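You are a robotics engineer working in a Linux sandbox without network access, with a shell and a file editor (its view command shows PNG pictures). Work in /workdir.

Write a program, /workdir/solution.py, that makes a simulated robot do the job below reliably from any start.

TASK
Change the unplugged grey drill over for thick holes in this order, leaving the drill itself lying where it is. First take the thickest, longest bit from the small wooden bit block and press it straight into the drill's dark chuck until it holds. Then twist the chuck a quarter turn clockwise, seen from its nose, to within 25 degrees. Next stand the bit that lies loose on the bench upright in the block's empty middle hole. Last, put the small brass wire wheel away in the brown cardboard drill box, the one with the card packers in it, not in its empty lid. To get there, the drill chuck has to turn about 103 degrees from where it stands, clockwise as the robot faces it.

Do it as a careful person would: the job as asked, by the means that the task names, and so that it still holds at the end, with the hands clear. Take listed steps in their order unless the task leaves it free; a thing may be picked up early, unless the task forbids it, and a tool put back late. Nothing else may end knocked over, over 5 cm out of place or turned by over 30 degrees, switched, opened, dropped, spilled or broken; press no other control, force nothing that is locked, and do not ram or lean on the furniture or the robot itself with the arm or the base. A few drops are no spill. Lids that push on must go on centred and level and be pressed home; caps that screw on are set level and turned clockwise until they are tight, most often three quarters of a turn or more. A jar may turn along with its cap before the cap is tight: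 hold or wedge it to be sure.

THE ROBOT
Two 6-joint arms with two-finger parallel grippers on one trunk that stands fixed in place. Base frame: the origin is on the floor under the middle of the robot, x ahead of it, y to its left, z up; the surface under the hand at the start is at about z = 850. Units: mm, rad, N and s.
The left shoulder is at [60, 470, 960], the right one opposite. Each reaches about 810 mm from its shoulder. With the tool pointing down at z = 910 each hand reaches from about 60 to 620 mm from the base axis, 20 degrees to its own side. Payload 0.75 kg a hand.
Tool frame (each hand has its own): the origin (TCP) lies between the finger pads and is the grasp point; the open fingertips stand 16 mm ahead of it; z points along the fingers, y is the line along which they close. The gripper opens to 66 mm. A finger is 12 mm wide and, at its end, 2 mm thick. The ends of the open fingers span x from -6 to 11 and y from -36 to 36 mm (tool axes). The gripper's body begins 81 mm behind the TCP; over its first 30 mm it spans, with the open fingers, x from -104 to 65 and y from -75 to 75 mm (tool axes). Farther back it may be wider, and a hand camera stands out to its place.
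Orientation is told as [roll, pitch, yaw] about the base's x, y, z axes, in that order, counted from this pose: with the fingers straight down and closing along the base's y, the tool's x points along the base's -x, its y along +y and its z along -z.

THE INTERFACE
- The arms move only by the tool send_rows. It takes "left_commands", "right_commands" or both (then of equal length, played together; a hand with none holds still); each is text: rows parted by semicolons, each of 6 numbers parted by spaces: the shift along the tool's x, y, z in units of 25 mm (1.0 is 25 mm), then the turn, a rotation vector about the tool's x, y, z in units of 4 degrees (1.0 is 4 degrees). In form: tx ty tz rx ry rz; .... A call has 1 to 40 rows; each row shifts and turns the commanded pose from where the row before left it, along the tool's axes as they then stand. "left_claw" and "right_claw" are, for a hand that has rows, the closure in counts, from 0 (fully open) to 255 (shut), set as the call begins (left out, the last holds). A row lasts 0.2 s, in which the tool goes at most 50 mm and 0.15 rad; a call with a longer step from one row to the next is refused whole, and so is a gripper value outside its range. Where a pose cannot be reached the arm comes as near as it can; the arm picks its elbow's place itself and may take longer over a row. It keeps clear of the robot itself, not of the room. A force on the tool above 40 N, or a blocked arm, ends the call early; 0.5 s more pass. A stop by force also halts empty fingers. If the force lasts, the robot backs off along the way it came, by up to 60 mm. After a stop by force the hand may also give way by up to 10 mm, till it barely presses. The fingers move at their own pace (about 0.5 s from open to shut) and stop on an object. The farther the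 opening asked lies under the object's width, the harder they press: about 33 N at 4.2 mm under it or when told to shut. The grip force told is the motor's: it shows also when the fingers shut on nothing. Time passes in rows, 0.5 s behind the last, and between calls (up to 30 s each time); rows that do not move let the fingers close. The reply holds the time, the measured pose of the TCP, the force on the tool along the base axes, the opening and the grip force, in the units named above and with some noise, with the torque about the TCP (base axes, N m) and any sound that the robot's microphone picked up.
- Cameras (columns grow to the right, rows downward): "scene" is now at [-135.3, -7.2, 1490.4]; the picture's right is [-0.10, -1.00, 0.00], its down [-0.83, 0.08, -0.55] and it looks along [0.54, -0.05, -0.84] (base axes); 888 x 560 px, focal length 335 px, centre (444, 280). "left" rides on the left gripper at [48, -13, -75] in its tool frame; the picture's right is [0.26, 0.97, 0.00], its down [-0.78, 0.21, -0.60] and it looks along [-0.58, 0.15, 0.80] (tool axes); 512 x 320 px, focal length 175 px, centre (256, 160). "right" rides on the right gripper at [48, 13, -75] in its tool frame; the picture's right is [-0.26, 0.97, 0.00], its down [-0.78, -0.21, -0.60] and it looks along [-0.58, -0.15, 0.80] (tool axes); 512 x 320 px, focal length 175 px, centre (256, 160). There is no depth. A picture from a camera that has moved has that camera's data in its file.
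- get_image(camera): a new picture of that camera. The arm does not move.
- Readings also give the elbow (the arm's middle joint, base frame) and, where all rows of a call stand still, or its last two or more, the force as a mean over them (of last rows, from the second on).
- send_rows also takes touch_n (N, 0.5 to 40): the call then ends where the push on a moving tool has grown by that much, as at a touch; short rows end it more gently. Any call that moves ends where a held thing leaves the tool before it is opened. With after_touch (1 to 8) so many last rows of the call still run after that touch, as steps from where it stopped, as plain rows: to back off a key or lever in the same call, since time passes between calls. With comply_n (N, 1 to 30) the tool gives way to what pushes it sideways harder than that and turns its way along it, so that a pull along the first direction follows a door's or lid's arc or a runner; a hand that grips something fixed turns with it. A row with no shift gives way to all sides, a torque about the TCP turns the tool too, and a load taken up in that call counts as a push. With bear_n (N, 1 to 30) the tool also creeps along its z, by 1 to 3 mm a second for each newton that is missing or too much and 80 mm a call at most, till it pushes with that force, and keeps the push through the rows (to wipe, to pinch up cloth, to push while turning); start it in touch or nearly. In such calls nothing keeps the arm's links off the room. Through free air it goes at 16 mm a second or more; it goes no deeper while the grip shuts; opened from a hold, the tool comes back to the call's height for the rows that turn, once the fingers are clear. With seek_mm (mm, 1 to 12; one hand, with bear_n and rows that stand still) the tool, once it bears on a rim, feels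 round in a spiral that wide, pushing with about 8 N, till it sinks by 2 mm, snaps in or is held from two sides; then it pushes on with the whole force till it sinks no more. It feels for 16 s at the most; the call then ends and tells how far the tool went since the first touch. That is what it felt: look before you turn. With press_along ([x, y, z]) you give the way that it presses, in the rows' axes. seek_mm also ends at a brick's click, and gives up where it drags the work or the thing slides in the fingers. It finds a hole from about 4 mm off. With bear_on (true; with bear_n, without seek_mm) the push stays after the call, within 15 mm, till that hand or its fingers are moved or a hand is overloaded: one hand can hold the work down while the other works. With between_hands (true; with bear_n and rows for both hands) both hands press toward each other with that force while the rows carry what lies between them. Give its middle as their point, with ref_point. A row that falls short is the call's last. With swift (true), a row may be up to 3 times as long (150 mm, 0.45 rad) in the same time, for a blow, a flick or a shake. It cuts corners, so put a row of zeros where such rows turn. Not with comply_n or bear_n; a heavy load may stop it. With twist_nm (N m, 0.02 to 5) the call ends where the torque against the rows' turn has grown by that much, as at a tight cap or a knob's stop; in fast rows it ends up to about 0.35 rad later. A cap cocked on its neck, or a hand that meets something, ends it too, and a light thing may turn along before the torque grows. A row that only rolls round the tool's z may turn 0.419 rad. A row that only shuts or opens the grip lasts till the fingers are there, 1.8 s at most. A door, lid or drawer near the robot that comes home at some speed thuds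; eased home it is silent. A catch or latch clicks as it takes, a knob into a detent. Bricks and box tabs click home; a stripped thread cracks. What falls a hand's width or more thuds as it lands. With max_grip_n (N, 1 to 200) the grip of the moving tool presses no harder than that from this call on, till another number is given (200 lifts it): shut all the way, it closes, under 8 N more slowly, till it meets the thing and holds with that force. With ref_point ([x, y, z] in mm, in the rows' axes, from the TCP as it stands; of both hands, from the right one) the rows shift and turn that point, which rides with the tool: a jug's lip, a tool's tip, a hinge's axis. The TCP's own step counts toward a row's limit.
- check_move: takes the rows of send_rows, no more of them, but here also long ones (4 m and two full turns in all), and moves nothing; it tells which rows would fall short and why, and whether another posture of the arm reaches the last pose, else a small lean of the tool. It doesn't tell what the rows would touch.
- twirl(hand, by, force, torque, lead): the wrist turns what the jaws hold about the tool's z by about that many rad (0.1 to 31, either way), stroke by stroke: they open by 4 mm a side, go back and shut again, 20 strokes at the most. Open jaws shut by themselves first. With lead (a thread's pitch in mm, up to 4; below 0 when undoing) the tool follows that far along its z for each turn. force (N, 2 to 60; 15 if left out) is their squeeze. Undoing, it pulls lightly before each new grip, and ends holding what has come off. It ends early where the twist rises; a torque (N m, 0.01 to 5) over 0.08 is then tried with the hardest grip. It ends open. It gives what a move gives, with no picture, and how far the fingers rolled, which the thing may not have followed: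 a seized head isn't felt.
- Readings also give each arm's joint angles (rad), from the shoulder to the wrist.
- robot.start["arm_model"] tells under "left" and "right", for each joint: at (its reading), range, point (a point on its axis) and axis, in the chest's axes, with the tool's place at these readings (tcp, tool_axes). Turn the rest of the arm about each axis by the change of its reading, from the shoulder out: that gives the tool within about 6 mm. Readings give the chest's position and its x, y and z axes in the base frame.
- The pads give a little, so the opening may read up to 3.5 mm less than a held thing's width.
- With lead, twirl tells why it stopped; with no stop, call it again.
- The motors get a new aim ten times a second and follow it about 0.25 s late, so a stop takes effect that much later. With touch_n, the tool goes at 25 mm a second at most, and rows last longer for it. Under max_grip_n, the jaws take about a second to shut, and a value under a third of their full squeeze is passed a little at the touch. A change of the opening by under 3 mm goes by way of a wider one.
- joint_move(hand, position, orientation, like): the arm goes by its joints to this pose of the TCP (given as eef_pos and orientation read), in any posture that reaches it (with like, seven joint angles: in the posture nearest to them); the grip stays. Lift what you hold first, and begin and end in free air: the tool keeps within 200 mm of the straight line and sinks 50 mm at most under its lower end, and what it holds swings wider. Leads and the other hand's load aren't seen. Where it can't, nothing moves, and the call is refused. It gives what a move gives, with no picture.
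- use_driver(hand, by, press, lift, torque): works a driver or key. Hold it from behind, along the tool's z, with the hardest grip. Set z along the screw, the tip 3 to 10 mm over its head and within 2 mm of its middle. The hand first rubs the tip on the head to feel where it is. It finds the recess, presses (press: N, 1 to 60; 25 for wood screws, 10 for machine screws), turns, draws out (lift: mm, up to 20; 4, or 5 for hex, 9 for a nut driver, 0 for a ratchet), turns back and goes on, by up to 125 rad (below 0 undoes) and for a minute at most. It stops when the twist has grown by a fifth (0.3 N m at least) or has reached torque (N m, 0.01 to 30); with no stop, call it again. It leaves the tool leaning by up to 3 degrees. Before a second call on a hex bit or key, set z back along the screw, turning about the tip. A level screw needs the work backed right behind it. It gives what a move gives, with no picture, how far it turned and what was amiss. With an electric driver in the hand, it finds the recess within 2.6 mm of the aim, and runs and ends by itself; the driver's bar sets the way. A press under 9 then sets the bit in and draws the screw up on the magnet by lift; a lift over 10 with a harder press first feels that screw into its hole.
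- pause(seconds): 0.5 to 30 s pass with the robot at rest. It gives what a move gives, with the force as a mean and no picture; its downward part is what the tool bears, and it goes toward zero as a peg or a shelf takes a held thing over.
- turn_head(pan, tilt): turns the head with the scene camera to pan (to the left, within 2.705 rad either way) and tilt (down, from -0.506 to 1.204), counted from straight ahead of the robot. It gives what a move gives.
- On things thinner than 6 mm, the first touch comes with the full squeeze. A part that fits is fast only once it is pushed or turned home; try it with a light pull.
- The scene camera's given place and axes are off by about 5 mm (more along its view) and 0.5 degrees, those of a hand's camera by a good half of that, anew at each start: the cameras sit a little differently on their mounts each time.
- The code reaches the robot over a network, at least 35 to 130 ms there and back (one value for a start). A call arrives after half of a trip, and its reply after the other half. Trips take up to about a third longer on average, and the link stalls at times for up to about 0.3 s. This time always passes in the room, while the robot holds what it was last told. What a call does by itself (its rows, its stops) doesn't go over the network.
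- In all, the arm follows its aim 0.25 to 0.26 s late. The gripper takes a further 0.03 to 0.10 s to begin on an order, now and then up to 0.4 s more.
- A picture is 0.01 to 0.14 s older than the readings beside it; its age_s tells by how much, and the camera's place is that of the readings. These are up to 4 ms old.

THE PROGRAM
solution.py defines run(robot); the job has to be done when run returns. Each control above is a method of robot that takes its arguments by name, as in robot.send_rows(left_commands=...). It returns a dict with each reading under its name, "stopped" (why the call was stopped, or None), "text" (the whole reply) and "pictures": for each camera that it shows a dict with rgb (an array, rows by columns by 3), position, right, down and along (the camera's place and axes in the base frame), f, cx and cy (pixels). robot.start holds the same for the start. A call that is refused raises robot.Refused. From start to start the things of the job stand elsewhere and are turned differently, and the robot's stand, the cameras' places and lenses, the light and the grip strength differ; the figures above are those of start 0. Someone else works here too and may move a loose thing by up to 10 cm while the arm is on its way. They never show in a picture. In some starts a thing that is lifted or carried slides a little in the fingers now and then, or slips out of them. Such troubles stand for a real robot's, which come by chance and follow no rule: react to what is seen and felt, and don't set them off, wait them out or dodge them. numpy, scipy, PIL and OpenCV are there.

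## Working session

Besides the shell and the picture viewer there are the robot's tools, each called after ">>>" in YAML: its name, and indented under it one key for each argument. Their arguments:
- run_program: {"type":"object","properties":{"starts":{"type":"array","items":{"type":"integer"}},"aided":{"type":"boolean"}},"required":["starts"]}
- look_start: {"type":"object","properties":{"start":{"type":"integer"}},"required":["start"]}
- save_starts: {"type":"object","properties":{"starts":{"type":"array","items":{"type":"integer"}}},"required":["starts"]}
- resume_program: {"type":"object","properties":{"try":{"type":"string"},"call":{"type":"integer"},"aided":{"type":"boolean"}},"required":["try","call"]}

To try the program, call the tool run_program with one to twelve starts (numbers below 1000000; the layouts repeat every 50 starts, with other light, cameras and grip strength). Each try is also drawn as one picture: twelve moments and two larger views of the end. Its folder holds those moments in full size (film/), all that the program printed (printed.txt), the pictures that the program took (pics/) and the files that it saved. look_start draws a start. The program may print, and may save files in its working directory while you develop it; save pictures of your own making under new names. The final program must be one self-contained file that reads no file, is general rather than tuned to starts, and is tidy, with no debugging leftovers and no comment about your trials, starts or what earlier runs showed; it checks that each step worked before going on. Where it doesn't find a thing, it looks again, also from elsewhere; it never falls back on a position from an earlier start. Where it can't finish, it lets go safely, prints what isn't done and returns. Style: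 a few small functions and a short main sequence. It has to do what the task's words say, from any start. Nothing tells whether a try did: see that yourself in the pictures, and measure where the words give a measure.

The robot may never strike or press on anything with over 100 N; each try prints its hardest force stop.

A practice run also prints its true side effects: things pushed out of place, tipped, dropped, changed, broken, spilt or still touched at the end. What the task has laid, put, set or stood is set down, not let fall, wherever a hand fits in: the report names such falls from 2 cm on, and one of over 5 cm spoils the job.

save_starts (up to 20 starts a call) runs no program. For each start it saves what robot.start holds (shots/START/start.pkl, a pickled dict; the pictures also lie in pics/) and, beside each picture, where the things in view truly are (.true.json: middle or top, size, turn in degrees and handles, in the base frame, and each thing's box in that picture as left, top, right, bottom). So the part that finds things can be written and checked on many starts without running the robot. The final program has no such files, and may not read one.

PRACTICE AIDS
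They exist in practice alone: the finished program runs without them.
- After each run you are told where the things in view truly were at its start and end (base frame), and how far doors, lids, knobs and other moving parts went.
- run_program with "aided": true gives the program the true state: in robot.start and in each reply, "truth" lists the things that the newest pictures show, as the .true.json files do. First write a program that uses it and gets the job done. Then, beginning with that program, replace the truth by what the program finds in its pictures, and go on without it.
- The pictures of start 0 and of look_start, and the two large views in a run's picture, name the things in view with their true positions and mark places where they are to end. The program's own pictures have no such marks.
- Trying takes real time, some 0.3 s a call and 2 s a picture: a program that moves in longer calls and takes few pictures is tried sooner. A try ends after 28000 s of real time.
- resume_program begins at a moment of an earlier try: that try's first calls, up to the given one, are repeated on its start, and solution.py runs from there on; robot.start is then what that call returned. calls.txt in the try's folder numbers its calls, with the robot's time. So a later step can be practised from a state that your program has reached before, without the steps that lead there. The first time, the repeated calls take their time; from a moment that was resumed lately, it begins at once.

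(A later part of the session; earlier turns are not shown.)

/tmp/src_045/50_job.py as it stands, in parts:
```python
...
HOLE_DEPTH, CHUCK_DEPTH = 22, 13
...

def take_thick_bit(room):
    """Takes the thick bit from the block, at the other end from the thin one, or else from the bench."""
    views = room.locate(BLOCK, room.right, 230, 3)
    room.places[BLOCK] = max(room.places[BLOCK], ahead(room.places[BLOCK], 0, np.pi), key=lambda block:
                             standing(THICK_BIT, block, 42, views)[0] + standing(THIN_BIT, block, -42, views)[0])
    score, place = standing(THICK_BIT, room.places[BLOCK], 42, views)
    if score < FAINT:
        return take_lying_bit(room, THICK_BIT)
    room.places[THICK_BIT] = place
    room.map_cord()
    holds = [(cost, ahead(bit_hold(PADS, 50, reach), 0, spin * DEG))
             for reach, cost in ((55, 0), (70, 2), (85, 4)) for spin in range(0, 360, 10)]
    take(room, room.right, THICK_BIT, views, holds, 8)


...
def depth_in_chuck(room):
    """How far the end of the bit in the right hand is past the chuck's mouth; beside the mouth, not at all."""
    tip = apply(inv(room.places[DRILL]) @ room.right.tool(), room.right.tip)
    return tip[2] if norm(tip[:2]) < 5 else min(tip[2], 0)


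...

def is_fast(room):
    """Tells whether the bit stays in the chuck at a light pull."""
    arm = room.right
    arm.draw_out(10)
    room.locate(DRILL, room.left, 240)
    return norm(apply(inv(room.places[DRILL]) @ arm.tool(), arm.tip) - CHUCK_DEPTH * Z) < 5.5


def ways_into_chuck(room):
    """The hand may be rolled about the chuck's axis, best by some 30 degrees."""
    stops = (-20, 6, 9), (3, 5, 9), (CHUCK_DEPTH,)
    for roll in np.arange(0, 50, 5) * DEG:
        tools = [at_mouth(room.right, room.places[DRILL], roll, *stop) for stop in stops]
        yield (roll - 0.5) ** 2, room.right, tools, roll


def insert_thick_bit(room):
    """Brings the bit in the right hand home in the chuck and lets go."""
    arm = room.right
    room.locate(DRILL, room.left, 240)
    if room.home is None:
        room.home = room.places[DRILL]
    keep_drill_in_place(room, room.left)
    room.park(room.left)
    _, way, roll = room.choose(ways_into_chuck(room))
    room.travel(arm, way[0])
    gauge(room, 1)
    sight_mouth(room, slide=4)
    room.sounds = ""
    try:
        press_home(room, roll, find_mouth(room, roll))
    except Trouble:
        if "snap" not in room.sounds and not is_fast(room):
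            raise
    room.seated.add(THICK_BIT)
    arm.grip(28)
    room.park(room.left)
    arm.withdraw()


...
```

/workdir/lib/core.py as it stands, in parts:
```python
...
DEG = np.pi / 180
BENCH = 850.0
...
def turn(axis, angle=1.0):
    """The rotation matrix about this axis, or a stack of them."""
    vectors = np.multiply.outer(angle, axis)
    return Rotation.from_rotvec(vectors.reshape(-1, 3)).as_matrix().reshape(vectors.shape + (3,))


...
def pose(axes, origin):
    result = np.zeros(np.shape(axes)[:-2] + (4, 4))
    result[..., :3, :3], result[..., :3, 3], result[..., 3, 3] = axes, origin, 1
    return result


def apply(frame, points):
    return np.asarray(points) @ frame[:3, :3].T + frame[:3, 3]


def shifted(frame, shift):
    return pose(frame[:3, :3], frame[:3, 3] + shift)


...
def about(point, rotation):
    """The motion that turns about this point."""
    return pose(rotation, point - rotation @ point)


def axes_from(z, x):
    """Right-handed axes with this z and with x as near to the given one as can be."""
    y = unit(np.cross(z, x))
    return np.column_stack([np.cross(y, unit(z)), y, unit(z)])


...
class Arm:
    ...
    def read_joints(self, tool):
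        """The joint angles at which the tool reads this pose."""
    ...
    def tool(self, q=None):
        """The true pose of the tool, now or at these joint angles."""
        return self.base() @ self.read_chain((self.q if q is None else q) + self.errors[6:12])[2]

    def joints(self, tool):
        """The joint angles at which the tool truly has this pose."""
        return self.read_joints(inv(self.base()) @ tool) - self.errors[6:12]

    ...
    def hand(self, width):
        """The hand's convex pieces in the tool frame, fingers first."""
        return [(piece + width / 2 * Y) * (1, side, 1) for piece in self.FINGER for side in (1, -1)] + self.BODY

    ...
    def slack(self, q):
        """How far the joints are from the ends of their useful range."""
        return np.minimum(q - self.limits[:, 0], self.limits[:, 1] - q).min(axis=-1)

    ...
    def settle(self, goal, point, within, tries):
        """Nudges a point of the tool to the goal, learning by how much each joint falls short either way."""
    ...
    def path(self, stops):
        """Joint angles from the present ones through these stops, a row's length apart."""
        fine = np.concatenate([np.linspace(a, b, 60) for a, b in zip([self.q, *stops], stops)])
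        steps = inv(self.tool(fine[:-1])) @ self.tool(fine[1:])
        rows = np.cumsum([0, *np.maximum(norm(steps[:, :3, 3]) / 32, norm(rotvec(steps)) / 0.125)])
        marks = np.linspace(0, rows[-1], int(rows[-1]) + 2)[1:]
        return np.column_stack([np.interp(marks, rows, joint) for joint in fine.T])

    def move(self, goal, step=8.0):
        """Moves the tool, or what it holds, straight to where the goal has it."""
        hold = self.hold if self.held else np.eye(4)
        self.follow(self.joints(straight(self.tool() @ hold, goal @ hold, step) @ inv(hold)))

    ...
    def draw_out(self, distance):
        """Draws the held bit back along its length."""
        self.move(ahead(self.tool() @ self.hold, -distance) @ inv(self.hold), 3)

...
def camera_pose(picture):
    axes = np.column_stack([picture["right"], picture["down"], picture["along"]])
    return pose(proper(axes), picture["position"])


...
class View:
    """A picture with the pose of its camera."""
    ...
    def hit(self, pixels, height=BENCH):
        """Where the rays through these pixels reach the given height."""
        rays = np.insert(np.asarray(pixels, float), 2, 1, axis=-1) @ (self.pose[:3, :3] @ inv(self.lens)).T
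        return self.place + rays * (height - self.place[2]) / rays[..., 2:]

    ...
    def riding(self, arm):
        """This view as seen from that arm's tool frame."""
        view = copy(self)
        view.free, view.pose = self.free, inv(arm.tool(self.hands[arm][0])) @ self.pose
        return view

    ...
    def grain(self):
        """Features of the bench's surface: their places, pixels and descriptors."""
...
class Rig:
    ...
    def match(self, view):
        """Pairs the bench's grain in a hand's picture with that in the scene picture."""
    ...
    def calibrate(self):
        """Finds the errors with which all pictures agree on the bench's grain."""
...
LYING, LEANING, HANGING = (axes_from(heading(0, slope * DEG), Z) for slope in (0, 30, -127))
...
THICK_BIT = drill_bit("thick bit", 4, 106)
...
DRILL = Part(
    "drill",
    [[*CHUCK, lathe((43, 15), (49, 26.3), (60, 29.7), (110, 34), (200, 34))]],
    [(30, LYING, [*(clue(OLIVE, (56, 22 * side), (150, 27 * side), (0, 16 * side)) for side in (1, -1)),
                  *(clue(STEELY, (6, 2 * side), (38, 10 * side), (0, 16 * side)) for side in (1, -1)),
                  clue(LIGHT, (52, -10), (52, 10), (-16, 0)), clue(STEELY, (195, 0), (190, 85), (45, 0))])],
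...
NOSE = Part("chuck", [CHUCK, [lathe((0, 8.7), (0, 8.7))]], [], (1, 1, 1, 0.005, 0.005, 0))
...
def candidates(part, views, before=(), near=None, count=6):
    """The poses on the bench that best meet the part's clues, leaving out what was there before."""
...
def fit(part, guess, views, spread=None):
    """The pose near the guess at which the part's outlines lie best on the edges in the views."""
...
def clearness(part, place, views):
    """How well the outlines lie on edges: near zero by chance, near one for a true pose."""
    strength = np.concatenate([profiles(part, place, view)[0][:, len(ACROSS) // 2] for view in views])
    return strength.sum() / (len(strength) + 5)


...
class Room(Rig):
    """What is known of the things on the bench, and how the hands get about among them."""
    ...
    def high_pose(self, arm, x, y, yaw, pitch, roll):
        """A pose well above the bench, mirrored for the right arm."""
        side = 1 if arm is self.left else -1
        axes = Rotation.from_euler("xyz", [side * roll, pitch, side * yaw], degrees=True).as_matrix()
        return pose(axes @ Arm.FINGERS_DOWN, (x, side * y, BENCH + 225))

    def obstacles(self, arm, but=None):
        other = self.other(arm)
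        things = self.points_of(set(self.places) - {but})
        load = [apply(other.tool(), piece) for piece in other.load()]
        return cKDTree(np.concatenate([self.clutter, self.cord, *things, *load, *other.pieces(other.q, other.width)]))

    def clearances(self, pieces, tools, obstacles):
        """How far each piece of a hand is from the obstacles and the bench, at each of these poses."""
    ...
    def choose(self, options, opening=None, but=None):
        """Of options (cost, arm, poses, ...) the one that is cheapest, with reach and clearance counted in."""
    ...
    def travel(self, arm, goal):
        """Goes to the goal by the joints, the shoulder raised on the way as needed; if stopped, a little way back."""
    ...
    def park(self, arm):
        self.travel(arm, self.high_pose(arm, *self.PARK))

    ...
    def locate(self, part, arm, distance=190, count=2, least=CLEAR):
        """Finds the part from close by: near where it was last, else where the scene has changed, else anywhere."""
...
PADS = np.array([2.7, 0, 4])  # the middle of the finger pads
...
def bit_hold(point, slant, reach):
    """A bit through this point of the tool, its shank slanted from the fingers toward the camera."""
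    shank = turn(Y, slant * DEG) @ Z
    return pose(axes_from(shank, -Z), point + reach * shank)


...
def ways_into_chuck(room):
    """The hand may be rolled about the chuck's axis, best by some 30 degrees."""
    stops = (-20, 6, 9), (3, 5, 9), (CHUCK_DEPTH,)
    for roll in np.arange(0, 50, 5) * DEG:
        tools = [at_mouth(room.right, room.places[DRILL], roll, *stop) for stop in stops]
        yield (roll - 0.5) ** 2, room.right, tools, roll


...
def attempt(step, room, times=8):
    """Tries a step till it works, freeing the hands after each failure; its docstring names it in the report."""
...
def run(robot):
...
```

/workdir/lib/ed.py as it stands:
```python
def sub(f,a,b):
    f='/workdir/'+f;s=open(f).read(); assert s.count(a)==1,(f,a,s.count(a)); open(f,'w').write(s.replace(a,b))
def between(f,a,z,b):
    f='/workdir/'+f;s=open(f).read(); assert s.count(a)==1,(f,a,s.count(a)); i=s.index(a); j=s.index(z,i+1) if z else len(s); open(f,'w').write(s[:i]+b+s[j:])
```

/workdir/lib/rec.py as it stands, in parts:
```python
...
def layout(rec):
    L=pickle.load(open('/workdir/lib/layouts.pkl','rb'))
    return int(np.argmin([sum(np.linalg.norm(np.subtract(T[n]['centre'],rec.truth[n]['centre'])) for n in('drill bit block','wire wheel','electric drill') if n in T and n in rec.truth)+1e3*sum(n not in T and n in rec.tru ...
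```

```bash
cd /workdir; cat runs/045_start324/pics/272_left.json; cat > tools/unaided.py <<'EOF'
"""unaided.py RUN : rebuild calibrated views of an untraced run from its pictures"""
import sys,glob,json,pickle,os;sys.path.insert(0,'/workdir/lib')
from core import *
np.set_printoptions(precision=1,suppress=True,linewidth=200)
def load(run):
    d=f'/workdir/runs/{run}/pics/'
    def pic(f):
        j=json.load(open(f[:-3]+'json'));j['rgb']=cv2.imread(f)[...,::-1].copy();return j
    class R: start=pickle.load(open('/workdir/shots/%d/start.pkl'%(int(run.split('start')[1])%50),'rb'))
    room=Room(R);V={}
    for f in sorted(glob.glob(d+'*.png')):
        n,cam=os.path.basename(f)[:-4].split('_');n=int(n)
        if n==0:continue
        p=pic(f);arm=getattr(room,cam) if cam!='scene' else None
        if arm: arm.q=arm.read_joints(camera_pose(p)@inv(arm.mount))
        if room.reference is None:
            for a in room.arms:a.q=a.joints(room.high_pose(a,*room.PARK))
        if n>85: room.right.width=7
        v=V[n]=View(p,arm,room.arms);room.views.append(v)
        if room.reference is None: room.reference,room.reference_grain=v,v.grain()
        if arm and n<105: room.match(v)
    room.calibrate();room.calibrate()
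    return room,V
if __name__=='__main__':
    room,V=load(sys.argv[1]);a,b=map(int,sys.argv[2:4]);arm=room.right
    first=[V[int(x)] for x in sys.argv[4:6]]
    drill=max((fit(DRILL,g,first) for s,g in candidates(DRILL,first)[:3]),key=lambda p:clearness(DRILL,p,first))
    hold=None
    for n in range(a,b):
        if n in V and n+1 in V and V[n].arm is room.right and V[n+1].arm is room.left:
            vs=[V[n],V[n+1]];vs[0].hands=vs[1].hands
            drill=fit(NOSE,fit(DRILL,drill,vs,(1.5,4,4,.02,.01,0)),vs);rid=[v.riding(arm) for v in vs]
            if hold is None: hold=max((fit(THICK_BIT,bit_hold(PADS,50,r),rid,(5,2,8,.04,.1,0)) for r in (55,70,85)),key=lambda h:clearness(THICK_BIT,h,rid));hold=fit(THICK_BIT,hold,rid,(1,1,2,.02,.02,0))
            hold=fit(THICK_BIT,hold,rid,(2,1,0,.015,.04,0))
            rel=inv(drill)@arm.tool(vs[0].hands[arm][0])@hold
            print(n,'drill',drill[:3,3],np.degrees([np.arctan2(drill[1,2],drill[0,2]),np.arcsin(drill[2,2])]),'tip',rel[:3,3],'ang',np.degrees(rel[:2,2]),'hold',hold[:3,3],'%.1f'%np.degrees(np.arccos(hold[2,2])),'c %.2f %.2f'%(clearness(DRILL,drill,vs),clearness(THICK_BIT,hold,rid)))
EOF
python3 tools/unaided.py 045_start324 105 161 91 94; python3 tools/unaided.py 045_start324 213 273 199 202
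```

```text
{"position": [389.9, 30.3, 961.9], "right": [0.9064, -0.4218, -0.0205], "down": [-0.1022, -0.2663, 0.9584], "along": [-0.4097, -0.8668, -0.2845], "f": 174.9, "cx": 256.0, "cy": 160.0, "age_s": 0.033}105 drill [349.3 -61.5 874.5] [-21.    5.9] tip [ -0.1   3.  -19.5] ang [-10.1   0.2] hold [45.2  0.8 37.8] 49.0 c 0.52 0.57
109 drill [349.2 -62.1 874.3] [-20.6   6.1] tip [-1.7  0.2 -7.3] ang [-9.7 -0.3] hold [45.1  0.7 37.9] 49.1 c 0.51 0.54
119 drill [351.4 -62.  874.3] [-18.5   6.1] tip [-0.5  1.1  2.4] ang [-8.7  2.4] hold [45.3  1.  37.6] 49.6 c 0.49 0.49
124 drill [352.6 -61.7 873.7] [-17.1   6.3] tip [-6.6 -1.9 -7.8] ang [-14.3  -1.4] hold [42.1 -0.  41.4] 43.9 c 0.51 0.50
132 drill [354.6 -61.4 874.2] [-14.7   6.4] tip [-0.6  0.7  2.7] ang [-9.9  1.9] hold [41.6  0.  41.9] 42.9 c 0.56 0.45
135 drill [357.5 -60.  873.7] [-13.6   6.6] tip [1.1 0.4 2.5] ang [-8.4  1.9] hold [38.9  0.1 44.4] 41.5 c 0.52 0.33
139 drill [359.  -60.7 874. ] [-11.3   6.3] tip [-0.2 -0.1  2.4] ang [-5.1  2.5] hold [37.   0.6 46.1] 36.4 c 0.47 0.45
143 drill [359.  -60.3 873.9] [-11.2   6.3] tip [-0.3 -0.3  2.6] ang [-6.  2.] hold [36.7  0.4 46.3] 35.2 c 0.49 0.44
147 drill [359.  -60.2 874.4] [-11.5   5.9] tip [-0.4 -0.4  2.8] ang [-5.2  1.1] hold [36.3 -0.  46.6] 34.8 c 0.50 0.46
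151 drill [359.6 -59.9 874.5] [-11.7   5.9] tip [-0.2 -0.2  2.7] ang [-5.2  1.1] hold [36.2 -0.3 46.7] 34.7 c 0.47 0.46
155 drill [358.9 -60.1 874.5] [-11.6   5.9] tip [-0.5 -0.2  4.4] ang [-6.   1.5] hold [36.  -0.4 46.8] 34.2 c 0.47 0.41
159 drill [361.6 -61.8 874.3] [-8.6  5.9] tip [-0.8 -0.2  4. ] ang [-6.9  4.6] hold [35.3 -0.4 47.3] 33.1 c 0.49 0.42
213 drill [363.1 -62.4 874.7] [-15.8   5.4] tip [ 11.   -0.4 -23. ] ang [-8.8  4.4] hold [38.7  0.2 43.2] 40.0 c 0.60 0.56
216 drill [363.4 -62.3 874.8] [-15.8   5.6] tip [-3.3  0.3 -7.3] ang [-9.   0.4] hold [38.6  0.2 43.3] 40.3 c 0.60 0.47
225 drill [362.8 -62.3 873.1] [-13.8   6.5] tip [-0.6  0.2  3.7] ang [-11.6   1.9] hold [37.6  0.1 44.2] 38.2 c 0.49 0.42
228 drill [364.4 -62.  873.3] [-12.6   6.2] tip [ 0.1 -0.8  3.6] ang [-10.9   0.6] hold [34.3  0.6 46.8] 34.1 c 0.55 0.43
232 drill [364.4 -61.9 873.3] [-12.7   6.3] tip [-0.2 -0.4  4.3] ang [-7.4  0.4] hold [34.1  1.2 46.9] 33.3 c 0.57 0.44
236 drill [364.2 -62.  873.2] [-12.8   6.2] tip [ 0.3 -0.7  4.7] ang [-6.4  0.5] hold [34.3  0.7 46.8] 34.1 c 0.56 0.47
241 drill [364.3 -62.  873.3] [-13.    6.2] tip [ 0.4 -0.5  5.3] ang [-6.   0.3] hold [34.4  0.7 46.7] 34.4 c 0.54 0.43
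245 drill [364.1 -62.  873.1] [-12.6   6.2] tip [ 0.5 -0.7  5.7] ang [-6.2  0.4] hold [34.5  0.6 46.7] 34.1 c 0.53 0.39
249 drill [365.6 -63.  872.7] [-10.9   6.3] tip [ 0.1 -0.1  4.9] ang [-6.5  1.8] hold [33.9  0.4 47.1] 33.5 c 0.52 0.41
253 drill [365.6 -63.9 874.4] [-13.1   5.9] tip [-0.3 -0.8  6.3] ang [-0.7 -0.7] hold [38.2 -0.8 44.2] 39.0 c 0.57 0.43
256 drill [366.5 -65.5 874.9] [-12.2   7. ] tip [-0.1 -0.3  5.7] ang [-0.8  1.8] hold [39.  -0.2 43.6] 40.4 c 0.51 0.41
259 drill [368.2 -66.  874.8] [-11.6   5.8] tip [-0.3 -0.4  4.1] ang [-1.5  1.8] hold [38.3  0.  44.2] 38.3 c 0.57 0.46
262 drill [367.8 -65.8 874.3] [-16.1   5.6] tip [ 1.  -1.1  8.3] ang [-2.1 -2.9] hold [36.3  0.5 45.8] 36.2 c 0.61 0.40
265 drill [368.  -65.7 875.1] [-16.5   5.2] tip [-0.1 -0.6  8.2] ang [-2.1 -3. ] hold [36.1  0.9 45.9] 36.1 c 0.59 0.40
268 drill [367.9 -65.6 875.3] [-16.5   5.1] tip [ 0.1 -0.3  8.3] ang [-1.5 -2.8] hold [36.3  0.8 45.8] 36.5 c 0.61 0.39
271 drill [370.7 -69.5 876.4] [-15.6   4.7] tip [0.1 0.4 8.7] ang [-2.7  0.6] hold [33.3  0.9 48. ] 33.1 c 0.58 0.39
```

```bash
cd /workdir; python3 - <<'EOF'
import glob,pickle,numpy as np
for f in sorted(glob.glob('runs/04[134]*/log.pkl'))+sorted(glob.glob('runs/03[89]*/log.pkl')):
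    D=pickle.load(open(f,'rb'))
    s=[np.degrees(np.arccos(x['result'][2,2])) for x in D['extra']['fits'] if x['part']=='thick bit' and x['result'][2,3]<500]
    d=[x for x in D['extra']['fits'] if x['part']=='drill'][0]['result']
    g=max(r.get('right_grip_force',0) for n,k,r in D['log'])
    print(f[5:18],'B' if d[2,2]>.05 else 'A','grip %.0f'%g,' '.join('%.0f'%v for v in s[1:40]))
EOF
ls runs/045_start338/pics | grep -v json | tr '\n' ' ' | sed 's/.png//g; s/_left/L/g; s/_right/R/g'; grep -h "choose insert_thick\|choose ways_into_chuck" runs/04[34]*/out.txt | cut -c22-130
```

```text
041_start156/ A grip 34 50 50 50 49 49 48 47 45 44 43 43
041_start160/ B grip 33 51 51 51 50 50 47 47 49 48
041_start161/ A grip 31 51 51 51 50 47 45 45 46 47 48
041_start164/ A grip 33 50 50 51 50 47 44 42 43 44
041_start193/ A grip 26 50 50 50 50 47 43 42 41 41
041_start195/ B grip 22 50 49 50 47 45 43 43 42
043_start173/ A grip 26 50 50 50 50 51 51 51 50 48 43 40 40 38 40
043_start185/ A grip 29 50 50 50 49 48 46 43 44 44
043_start189/ A grip 33 50 50 52 52 51 48 47 46 45 44 46
043_start208/ A grip 34 50 50 50 50 47 43 42 43 44
043_start211/ A grip 34 51 51 52 52 50 46 44 44 44 44
043_start245/ B grip 34 51 50 50 50 48 47 44 43 43 44 43 42 42 43 43 45 46 47 45 44 44 44 44 43 43 43 43 44 44 44 44 45 46
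044_start250/ B grip 23 49 49 49 48 48 46 45 45 46
044_start259/ A grip 27 50 50 50 50 50 49 46 41 39 39 38 39
044_start267/ A grip 29 51 51 51 50 47 44 42 43 44
044_start269/ B grip 34 49 50 49 49 49 49 48 49 50 51
044_start270/ A grip 22 52 51 51 50 48 44 44 43 45 47
044_start271/ A grip 34 50 51 50 49 46 44 40 40 41
044_start297/ B grip 34 49 49 49 48 46 46 48 48
038_start54/l A grip 23 50 50 49 50 49 49 47 42 37 36 36 37 39
038_start57/l B grip 31 49 49 49 50 51 53 52 50 50 50 50
038_start66/l B grip 30 50 50 50 50 50 52 51 48 46 46 45
038_start72/l B grip 34 48 48 48 49 45 45 45 46 45 45 44 45 46 45 44 45 44 45 43 43 42 41 43 41 41 41 41 40 41 39 39 38 37 35 35 32 31
038_start81/l A grip 27 50 50 51 49 46 45 46 47
038_start98/l A grip 34 50 51 50 49 48 48 46 44 44 40 38 38 37
039_start116/ B grip 34 49 50 50 50 50 48 47 43 44
039_start122/ B grip 34 48 49 49 49 47 48 49 48 49 49 52 50
039_start57/l B grip 31 50 51 49 48 48 50 49
039_start66/l B grip 30 49 49 47 47 47 45 43 41 41 41 40 39 41 41 43 46 45
039_start72/l B grip 34 48 49 49 47 45 46 47
039_start98/l A grip 34 50 50 50 52 51 50 50 51
000L 000R 000_scene 007_scene 010L 014L 018L 021L 025L 029L 033L 038R 042R 046R 049R 053R 057R 061R 063_scene 064_scene 067R 071R 074R 080R 091L 095L 101R 104L 106R 107L 109R 110L 123R 124L 126R 127L 132L 135L 141L 145L 150R 154L 155R 156L 158R 159L 174R 175L 178R 179L 186R 187L 191R 192L 201R 202L 208L 211L 217L 220L 226L 242L 246L 250L 253L 259L 272L 276L 282R 285L 286R 287L 289R 290L 301R 302L 304R 305L 307R 308L 311R 312L 315R 316L 319R 320L 322R 323L 325R 326L 328R 329L 331R 332L 334R 335L 337R 338L 340R 341L 343R 344L 346R 347L 349R 350L 357R 360R 366R 378R 382R 385R 388R 389_scene 393R 404R 414R 425R 428R 429_scene 432R 435R 439R 451R 454L 458L 471R 474R 477R 480R 485R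 496R 499L 503L 507R 510R 516R 538R 541R 543_scene 546L 549L 552L 555L 559L 565_scene 567L 576L 579L 582L 585L 588L 591L 592_scene 595_scene 26] choose insert_thick_bit right clear [21 23 42 50 56 30 99 99  3] q [ 1.16  0.7   1.43 -0.9   0.73 -1.26] 
23] choose insert_thick_bit right clear [20 21 43 48 61 30 99 99  3] q [ 1.29  0.81  1.22 -0.79  0.96 -1.34] 
23] choose insert_thick_bit right clear [19 20 41 29 60 28 99 99  3] q [ 1.29  0.66  1.5  -0.9   0.81 -1.24] 
26] choose insert_thick_bit right clear [22 24 44 52 59 34 99 99  3] q [ 1.31  0.77  1.29 -0.82  0.82 -1.26] 
23] choose insert_thick_bit right clear [19 21 41 36 59 27 99 99  2] q [ 1.19  0.72  1.4  -0.89  0.79 -1.29] 
26] choose insert_thick_bit right clear [ 7 10 22 33 27 17 90 77  3] q [ 1.34  0.72  1.53 -1.04  1.02 -0.63] 
44] choose insert_thick_bit right clear [ 9 10 24 29 34  9 95 71  3] q [ 1.33  0.75  1.52 -1.08  1.08 -0.83] 
75] choose insert_thick_bit right clear [13 16 28 36 35  8 98 79  3] q [ 1.3   0.71  1.54 -1.08  1.01 -0.77] 
23] choose insert_thick_bit right clear [ 7  9 23 32 32 16 93 79  2] q [ 1.32  0.75  1.47 -0.97  1.1  -0.77] 
23] choose insert_thick_bit right clear [19 21 41 47 59 27 99 99  3] q [ 1.25  0.56  1.69 -1.02  0.78 -1.14] 
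23] choose insert_thick_bit right clear [19 21 42 48 61 29 99 99  3] q [ 1.26  0.67  1.49 -0.85  0.84 -1.22] 
23] choose insert_thick_bit right clear [ 8 12 23 34 28 18 91 78  3] q [ 1.38  0.85  1.27 -1.    1.09 -0.81] 
23] choose insert_thick_bit right clear [19 21 41 47 60 28 99 99  3] q [ 1.26  0.67  1.49 -0.88  0.85 -1.18] 
23] choose insert_thick_bit right clear [19 21 41 47 59 27 99 99  3] q [ 1.28  0.56  1.69 -1.08  0.76 -1.22] 
23] choose insert_thick_bit right clear [ 7 10 21 32 25 15 89 76  3] q [ 1.35  0.74  1.5  -1.07  1.04 -0.75] 
```

```bash
cd /workdir; cat > /tmp/t.py <<'EOF'
import sys;sys.path.insert(0,'/workdir/tools')
from unaided import *
for run,ab in (('045_start324',(91,94)),('045_start338',(91,95))):
    room,V=load(run);arm=room.right
    first=[V[x] for x in ab]
    room.places[DRILL]=max((fit(DRILL,g,first) for s,g in candidates(DRILL,first)[:3]),key=lambda p:clearness(DRILL,p,first))
    room.bare=np.concatenate([v.hit(v.matches[0]) for v in room.views[:15] if v.matches]);room.front=np.percentile(room.bare[:,0],.3)-20
    print(run,room.front);room.left.q=room.left.joints(room.high_pose(room.left,*room.PARK))
    for s in (33,38,44,50,55,60,65):
        arm.held,arm.hold=THICK_BIT,bit_hold(PADS,s,55)
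        _,way,roll=room.choose(ways_into_chuck(room))
        print(s,'roll %.0f'%np.degrees(roll),room.clearances(arm.hand(7),way,room.obstacles(arm)).min(1).astype(int),arm.joints(way[-1]).round(2),'%.2f'%arm.slack(arm.joints(way)).min())
EOF
python3 /tmp/t.py; python3 tools/unaided.py 045_start338 105 128 91 95;python3 tools/unaided.py 045_start338 155 203 141 145; python3 tools/unaided.py 045_start338 286 351 272 276
```

```text
045_start324 212.0992740057434
33 roll 5 [10 11 19 22 23  0 89 50] [ 1.4  0.9  1.3 -1.1  1.4 -0.9] 0.48
38 roll 0 [10 10 24 24 37  3 96 63] [ 1.4  0.9  1.2 -1.   1.4 -1. ] 0.49
44 roll 10 [ 9 10 24 29 33 10 95 72] [ 1.4  0.8  1.4 -1.   1.2 -0.9] 0.59
50 roll 20 [ 8 11 22 34 28 17 91 78] [ 1.4  0.7  1.5 -1.1  1.  -0.7] 0.66
55 roll 25 [ 7 11 23 36 27 23 88 83] [ 1.3  0.7  1.6 -1.1  0.9 -0.6] 0.52
60 roll 25 [ 7 11 25 39 33 29 90 91] [ 1.3  0.6  1.6 -1.   0.8 -0.7] 0.44
65 roll 25 [ 7 11 28 42 39 33 91 99] [ 1.3  0.6  1.6 -0.9  0.7 -0.8] 0.38
045_start338 212.57943379634222
33 roll 5 [11 12 19 22 23  0 89 51] [ 1.4  1.1  1.  -1.1  1.5 -1. ] 0.34
38 roll 20 [ 9 12 15 27 11  4 82 54] [ 1.4  0.9  1.2 -1.1  1.3 -0.7] 0.46
44 roll 15 [ 9 11 22 30 27 10 91 70] [ 1.4  0.9  1.2 -1.   1.2 -0.8] 0.49
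50 roll 20 [ 8 11 23 34 28 17 91 78] [ 1.4  0.8  1.3 -1.   1.1 -0.8] 0.57
55 roll 20 [ 8 11 26 37 35 22 93 88] [ 1.4  0.8  1.3 -0.9  1.  -0.8] 0.61
60 roll 25 [ 7 11 26 40 33 28 90 92] [ 1.3  0.8  1.4 -0.9  0.9 -0.8] 0.52
65 roll 30 [ 7 12 25 42 31 32 85 94] [ 1.3  0.7  1.5 -1.   0.7 -0.7] 0.36
106 drill [352.1 -11.1 874. ] [-21.5   5.7] tip [ -0.8   3.1 -18.6] ang [-9.8 -0.1] hold [45.5 -0.1 39.9] 49.0 c 0.62 0.74
109 drill [352.3 -11.8 873.7] [-21.   6.] tip [-2.   0.9 -7.1] ang [-8.5  0.7] hold [45.4 -0.1 40. ] 49.5 c 0.60 0.64
123 drill [354.3 -11.6 872.4] [-17.6   6.4] tip [0.3 0.8 2.3] ang [-9.6  3.5] hold [44.5  0.1 41. ] 48.7 c 0.51 0.45
126 drill [358.7 -10.9 873.8] [-15.6   6.1] tip [1.1 0.6 1. ] ang [-6.2  2.8] hold [42.5 -0.4 43.4] 46.9 c 0.61 0.42
155 drill [358.8 -10.6 873.5] [-15.8   5.8] tip [  1.8   0.8 -19.5] ang [-11.   -1.8] hold [41.4 -0.3 44.4] 43.5 c 0.61 0.77
158 drill [359.  -10.6 873.6] [-15.7   5.9] tip [-2.   1.1 -7.2] ang [-9.5 -0. ] hold [41.5 -0.8 44.4] 43.3 c 0.57 0.67
174 drill [360.8 -10.6 873.7] [-16.2   5.8] tip [-0.6 -0.2 -0.1] ang [-9.4 -0.8] hold [41.  -0.9 44.8] 42.6 c 0.60 0.59
178 drill [360.7 -10.1 873.3] [-16.3   6. ] tip [-3.   1.9 -5.7] ang [-9.4 -0.5] hold [41.1 -0.9 44.7] 42.4 c 0.57 0.57
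186 drill [368.4  -5.7 872.8] [-11.3   6.8] tip [-0.1  6.9 -1.8] ang [-11.1   4.9] hold [40.7 -0.9 45.1] 41.2 c 0.65 0.56
191 drill [368.8  -6.4 873.7] [-11.7   6.7] tip [-3.1 -2.9 -6.8] ang [-8.4  2.6] hold [40.6 -0.9 45.2] 41.9 c 0.53 0.57
201 drill [374.1  -4.7 871.3] [-5.7  6.6] tip [ 0.2  1.7 -0.9] ang [-11.2   6.2] hold [38.6 -1.  47. ] 39.2 c 0.45 0.53
286 drill [368.  -15.5 874. ] [-11.6   5.7] tip [ -2.2   2.5 -19.2] ang [-9.9  0.3] hold [37.5 -0.2 49.4] 38.6 c 0.57 0.70
289 drill [367.9 -15.5 874.2] [-11.6   5.7] tip [-4.   1.1 -7.2] ang [-9.2  0.6] hold [37.6 -0.3 49.4] 38.6 c 0.61 0.65
301 drill [368.3 -15.7 873.8] [-11.9   5.9] tip [-0.   0.3  3.2] ang [-8.4  0.6] hold [37.9 -0.4 49.2] 39.7 c 0.48 0.57
304 drill [368.5 -14.9 873.8] [-11.9   5.9] tip [0.2 0.1 4. ] ang [-6.3  0.2] hold [36.3 -0.4 50.5] 39.1 c 0.62 0.49
307 drill [368.6 -15.1 873.5] [-12.2   5.8] tip [0.1 0.1 5.3] ang [-4.9 -0.4] hold [36.  -0.5 50.7] 37.4 c 0.53 0.51
311 drill [368.4 -15.6 873.6] [-12.3   5.5] tip [-0.6  0.   8.2] ang [-3.1 -0.1] hold [35.4 -0.8 51.2] 34.6 c 0.43 0.46
315 drill [368.5 -15.5 873.7] [-12.2   5.6] tip [-0.8  0.2  8.2] ang [-3.7  0.2] hold [35.  -0.8 51.4] 34.0 c 0.49 0.45
319 drill [368.7 -15.3 873.8] [-12.3   5.7] tip [-1.1  0.3  8.1] ang [-3.9  0. ] hold [34.8 -0.8 51.6] 33.9 c 0.49 0.46
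322 drill [368.6 -15.4 873.9] [-12.    5.7] tip [-0.9  0.   8.3] ang [-4.1  0.2] hold [35.1 -0.9 51.4] 33.7 c 0.50 0.46
325 drill [368.5 -15.5 873.6] [-11.7   5.9] tip [-0.5 -0.   8.3] ang [-4.1  0.5] hold [35.3 -0.8 51.3] 33.8 c 0.56 0.47
328 drill [368.2 -15.5 873.7] [-11.8   5.8] tip [-0.5 -0.2  8.6] ang [-3.6  0.3] hold [35.3 -0.8 51.2] 34.2 c 0.52 0.46
331 drill [368.5 -15.8 873.6] [-11.7   5.9] tip [-0.7 -0.1  8.8] ang [-4.8  0.7] hold [34.4 -0.7 51.9] 32.9 c 0.56 0.45
334 drill [368.3 -15.6 873.7] [-11.7   5.8] tip [-1.  0.  9.] ang [-5.3  0.6] hold [34.1 -0.7 52.1] 32.2 c 0.63 0.44
337 drill [368.5 -15.5 873.8] [-12.    5.6] tip [-0.8 -0.   9.2] ang [-4.8  0.2] hold [34.  -0.9 52.1] 32.5 c 0.50 0.47
340 drill [368.4 -15.6 873.7] [-12.1   5.6] tip [-1.  -0.1  9.3] ang [-5.3 -0. ] hold [33.7 -0.9 52.3] 31.9 c 0.53 0.45
343 drill [368.1 -15.3 873.8] [-12.    5.5] tip [-1.2 -0.   9.5] ang [-5.6 -0. ] hold [33.3 -0.8 52.5] 31.4 c 0.56 0.48
346 drill [370.9 -14.5 883. ] [-12.2   4. ] tip [ 2.5  0.4 11.5] ang [2.2 0.5] hold [30.1 -0.2 54.5] 32.3 c 0.43 0.34
349 drill [376.9 -17.6 886.8] [-11.7   2.4] tip [ 1.8  0.8 11.9] ang [3.3 1.8] hold [29.6 -0.9 54.8] 31.4 c 0.53 0.41
```

```bash
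cd /workdir; cat > /tmp/p.py <<'EOF'
import sys; sys.path.insert(0,'/workdir/lib')
from ed import *
f='src/50_job.py'
sub(f,'''def take_thick_bit(room):
''','''def chucking_slant(room):
    """The slant of a bit in the fingers that keeps the hand well off the bench while the bit lies along the chuck."""
    return 52 + np.arcsin(room.places.get(DRILL, LYING)[2, 2]) / DEG


def take_thick_bit(room):
''')
sub(f,'bit_hold(PADS, 50, reach)','bit_hold(PADS, chucking_slant(room), reach)')
between(f,'def is_fast(room):','def ways_into_chuck','''def is_fast(room):
    """Tells whether the bit stays at full depth in the chuck at a light pull."""
    room.right.draw_out(15)
    room.locate(DRILL, room.left, 240)
    return "snap" in room.sounds or depth_in_chuck(room) > CHUCK_DEPTH - 2.5


def tilt_back(room):
    """Rests the end of a bit that has sagged in the fingers on the bench, and lowers the hand to right it."""
    arm, chuck = room.right, room.places[DRILL]
    sag = chucking_slant(room) * DEG - np.arccos(arm.hold[2, 2])
    if sag < 10 * DEG:
        return
    hold, end = about(PADS, turn(Y, sag)) @ arm.hold, np.append(apply(chuck, -30 * Z)[:2], BENCH + 2)
    goal = pose(axes_from(chuck[:3, 2] - 0.45 * Z, Z), end) @ inv(hold)
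    touch = shifted(goal, end - apply(goal, arm.tip))
    room.travel(arm, shifted(touch, 30 * Z))
    arm.move(touch)
    arm.move(goal, 3)
    arm.settle(goal, PADS, 1.5, 3)
    arm.hold = hold
    arm.move(shifted(goal, 30 * Z))


''')
sub(f,'''    room.park(room.left)
    _, way, roll''','''    room.park(room.left)
    tilt_back(room)
    _, way, roll''')
EOF
python3 /tmp/p.py; awk 'length>120{print FILENAME":"FNR": "$0}' src/*.py
cat > exp/e21.py <<'EOF'


def main(rec):
    from rec import layout
    global chucking_slant
    k=layout(rec);print("layout",k)
    room=Room(rec);attempt(look_round,room);attempt(make_room,room)
    if k in FORCE:
        real=chucking_slant;chucking_slant=lambda room:FORCE[k]
        take_thick_bit(room);chucking_slant=real
    attempt(chuck_thick_bit,room,4)
FORCE={0:34,10:44}
LIMIT=1500
EOF
sed 's/FORCE={0:34/FORCE={45:34/' exp/e21.py > /tmp/e21m.py; rm /tmp/mock/out.txt; tools/build.sh /tmp/e21m.py; timeout 500 python3 tools/mock.py 041_start195 2>&1 | tail -3 | cut -c1-200; grep -v "fit#\|press\|SIGHT" /tmp/mock/out.txt | cut -c1-160; tools/build.sh exp/e21.py
```

```text
layout 45
[  57    66 cpu  20 v33] choose take left clear [27 28 31 33 79 99 57 99] q [-1.43  0.77  1.14  0.81  1.34 -1.84]
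[  63    73 cpu  20 v34] settle left 1 [ 0.1 -0.1  0.1] 
[  64    74 cpu  20 v34] grip left 47
[  65    77 cpu  25 v34] choose set_down left clear [21 21 66 45 99 99 99 99  0] q [-0.59  0.46  1.44  0.09  1.21 -1.18]
[  68    84 cpu  26 v34] settle left 1 [ 0.1  0.2 -0. ] drill [ 450 -285  865] -1.0 0
[  70    87 cpu  26 v34] let go left drill [374 -73 877] 12.8  electric [485 -79 892] -21.0 9 twisted 0.0
[  81   107 cpu  28 v38] choose take right clear [20 20 81 81 99 99 97 99] q [ 0.15  0.59  1.28  0.64  1.33 -1.71]
[  87   114 cpu  28 v39] settle right 1 [-0.   0.2  0. ] 
[  88   115 cpu  28 v39] grip right 5
[  99   138 cpu  28 v41] settle right 0 [ 0.3 -0.   0.1] drill [ 450 -285  865] -1.0 0
[ 100   140 cpu  29 v41] choose insert_thick_bit right clear [ 6  2 17  9 12 23 75 74  3] q [ 1.3   0.62  1.75 -1.32  0.75 -0.24] 0.61
[ 100   140 cpu  29 v41] travel right clear [22 48 99 99 99 99 99 97 30  9  2]
[ 113   151 cpu  29 v47] settle right 1 [0.1 0.1 0.1] drill [ 450 -285  865] -1.0 0
[ 133   161 cpu  29 v57] IS_FAST False [ 2.02 -0.46  4.33]
[ 142   175 cpu  30 v59] choose insert_thick_bit right clear [ 6  2 17  9 12 23 75 74  3] q [ 1.3   0.62  1.75 -1.32  0.75 -0.24] 0.61
[ 142   175 cpu  30 v59] travel right clear [6 2]
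[ 155   185 cpu  30 v65] settle right 1 [0.1 0.1 0.2] drill [ 450 -285  865] -1.0 0
   [call 166 heard: snap]
[ 171   196 cpu  30 v73] let go right drill [374 -73 877] 12.8  electric [485 -79 892] -21.0 9 twisted 0.0
[ 177   208 cpu  31 v75] DONE chuck_thick_bit thick [ 492 -286  911] -1.0 0 drill [374 -73 877] 12.8  medium [ 316 -280  853] -90.0 90 drill [ 450 -285  865] -1
[ 178   208 cpu  31 v76] END real 26 s rss 465
```

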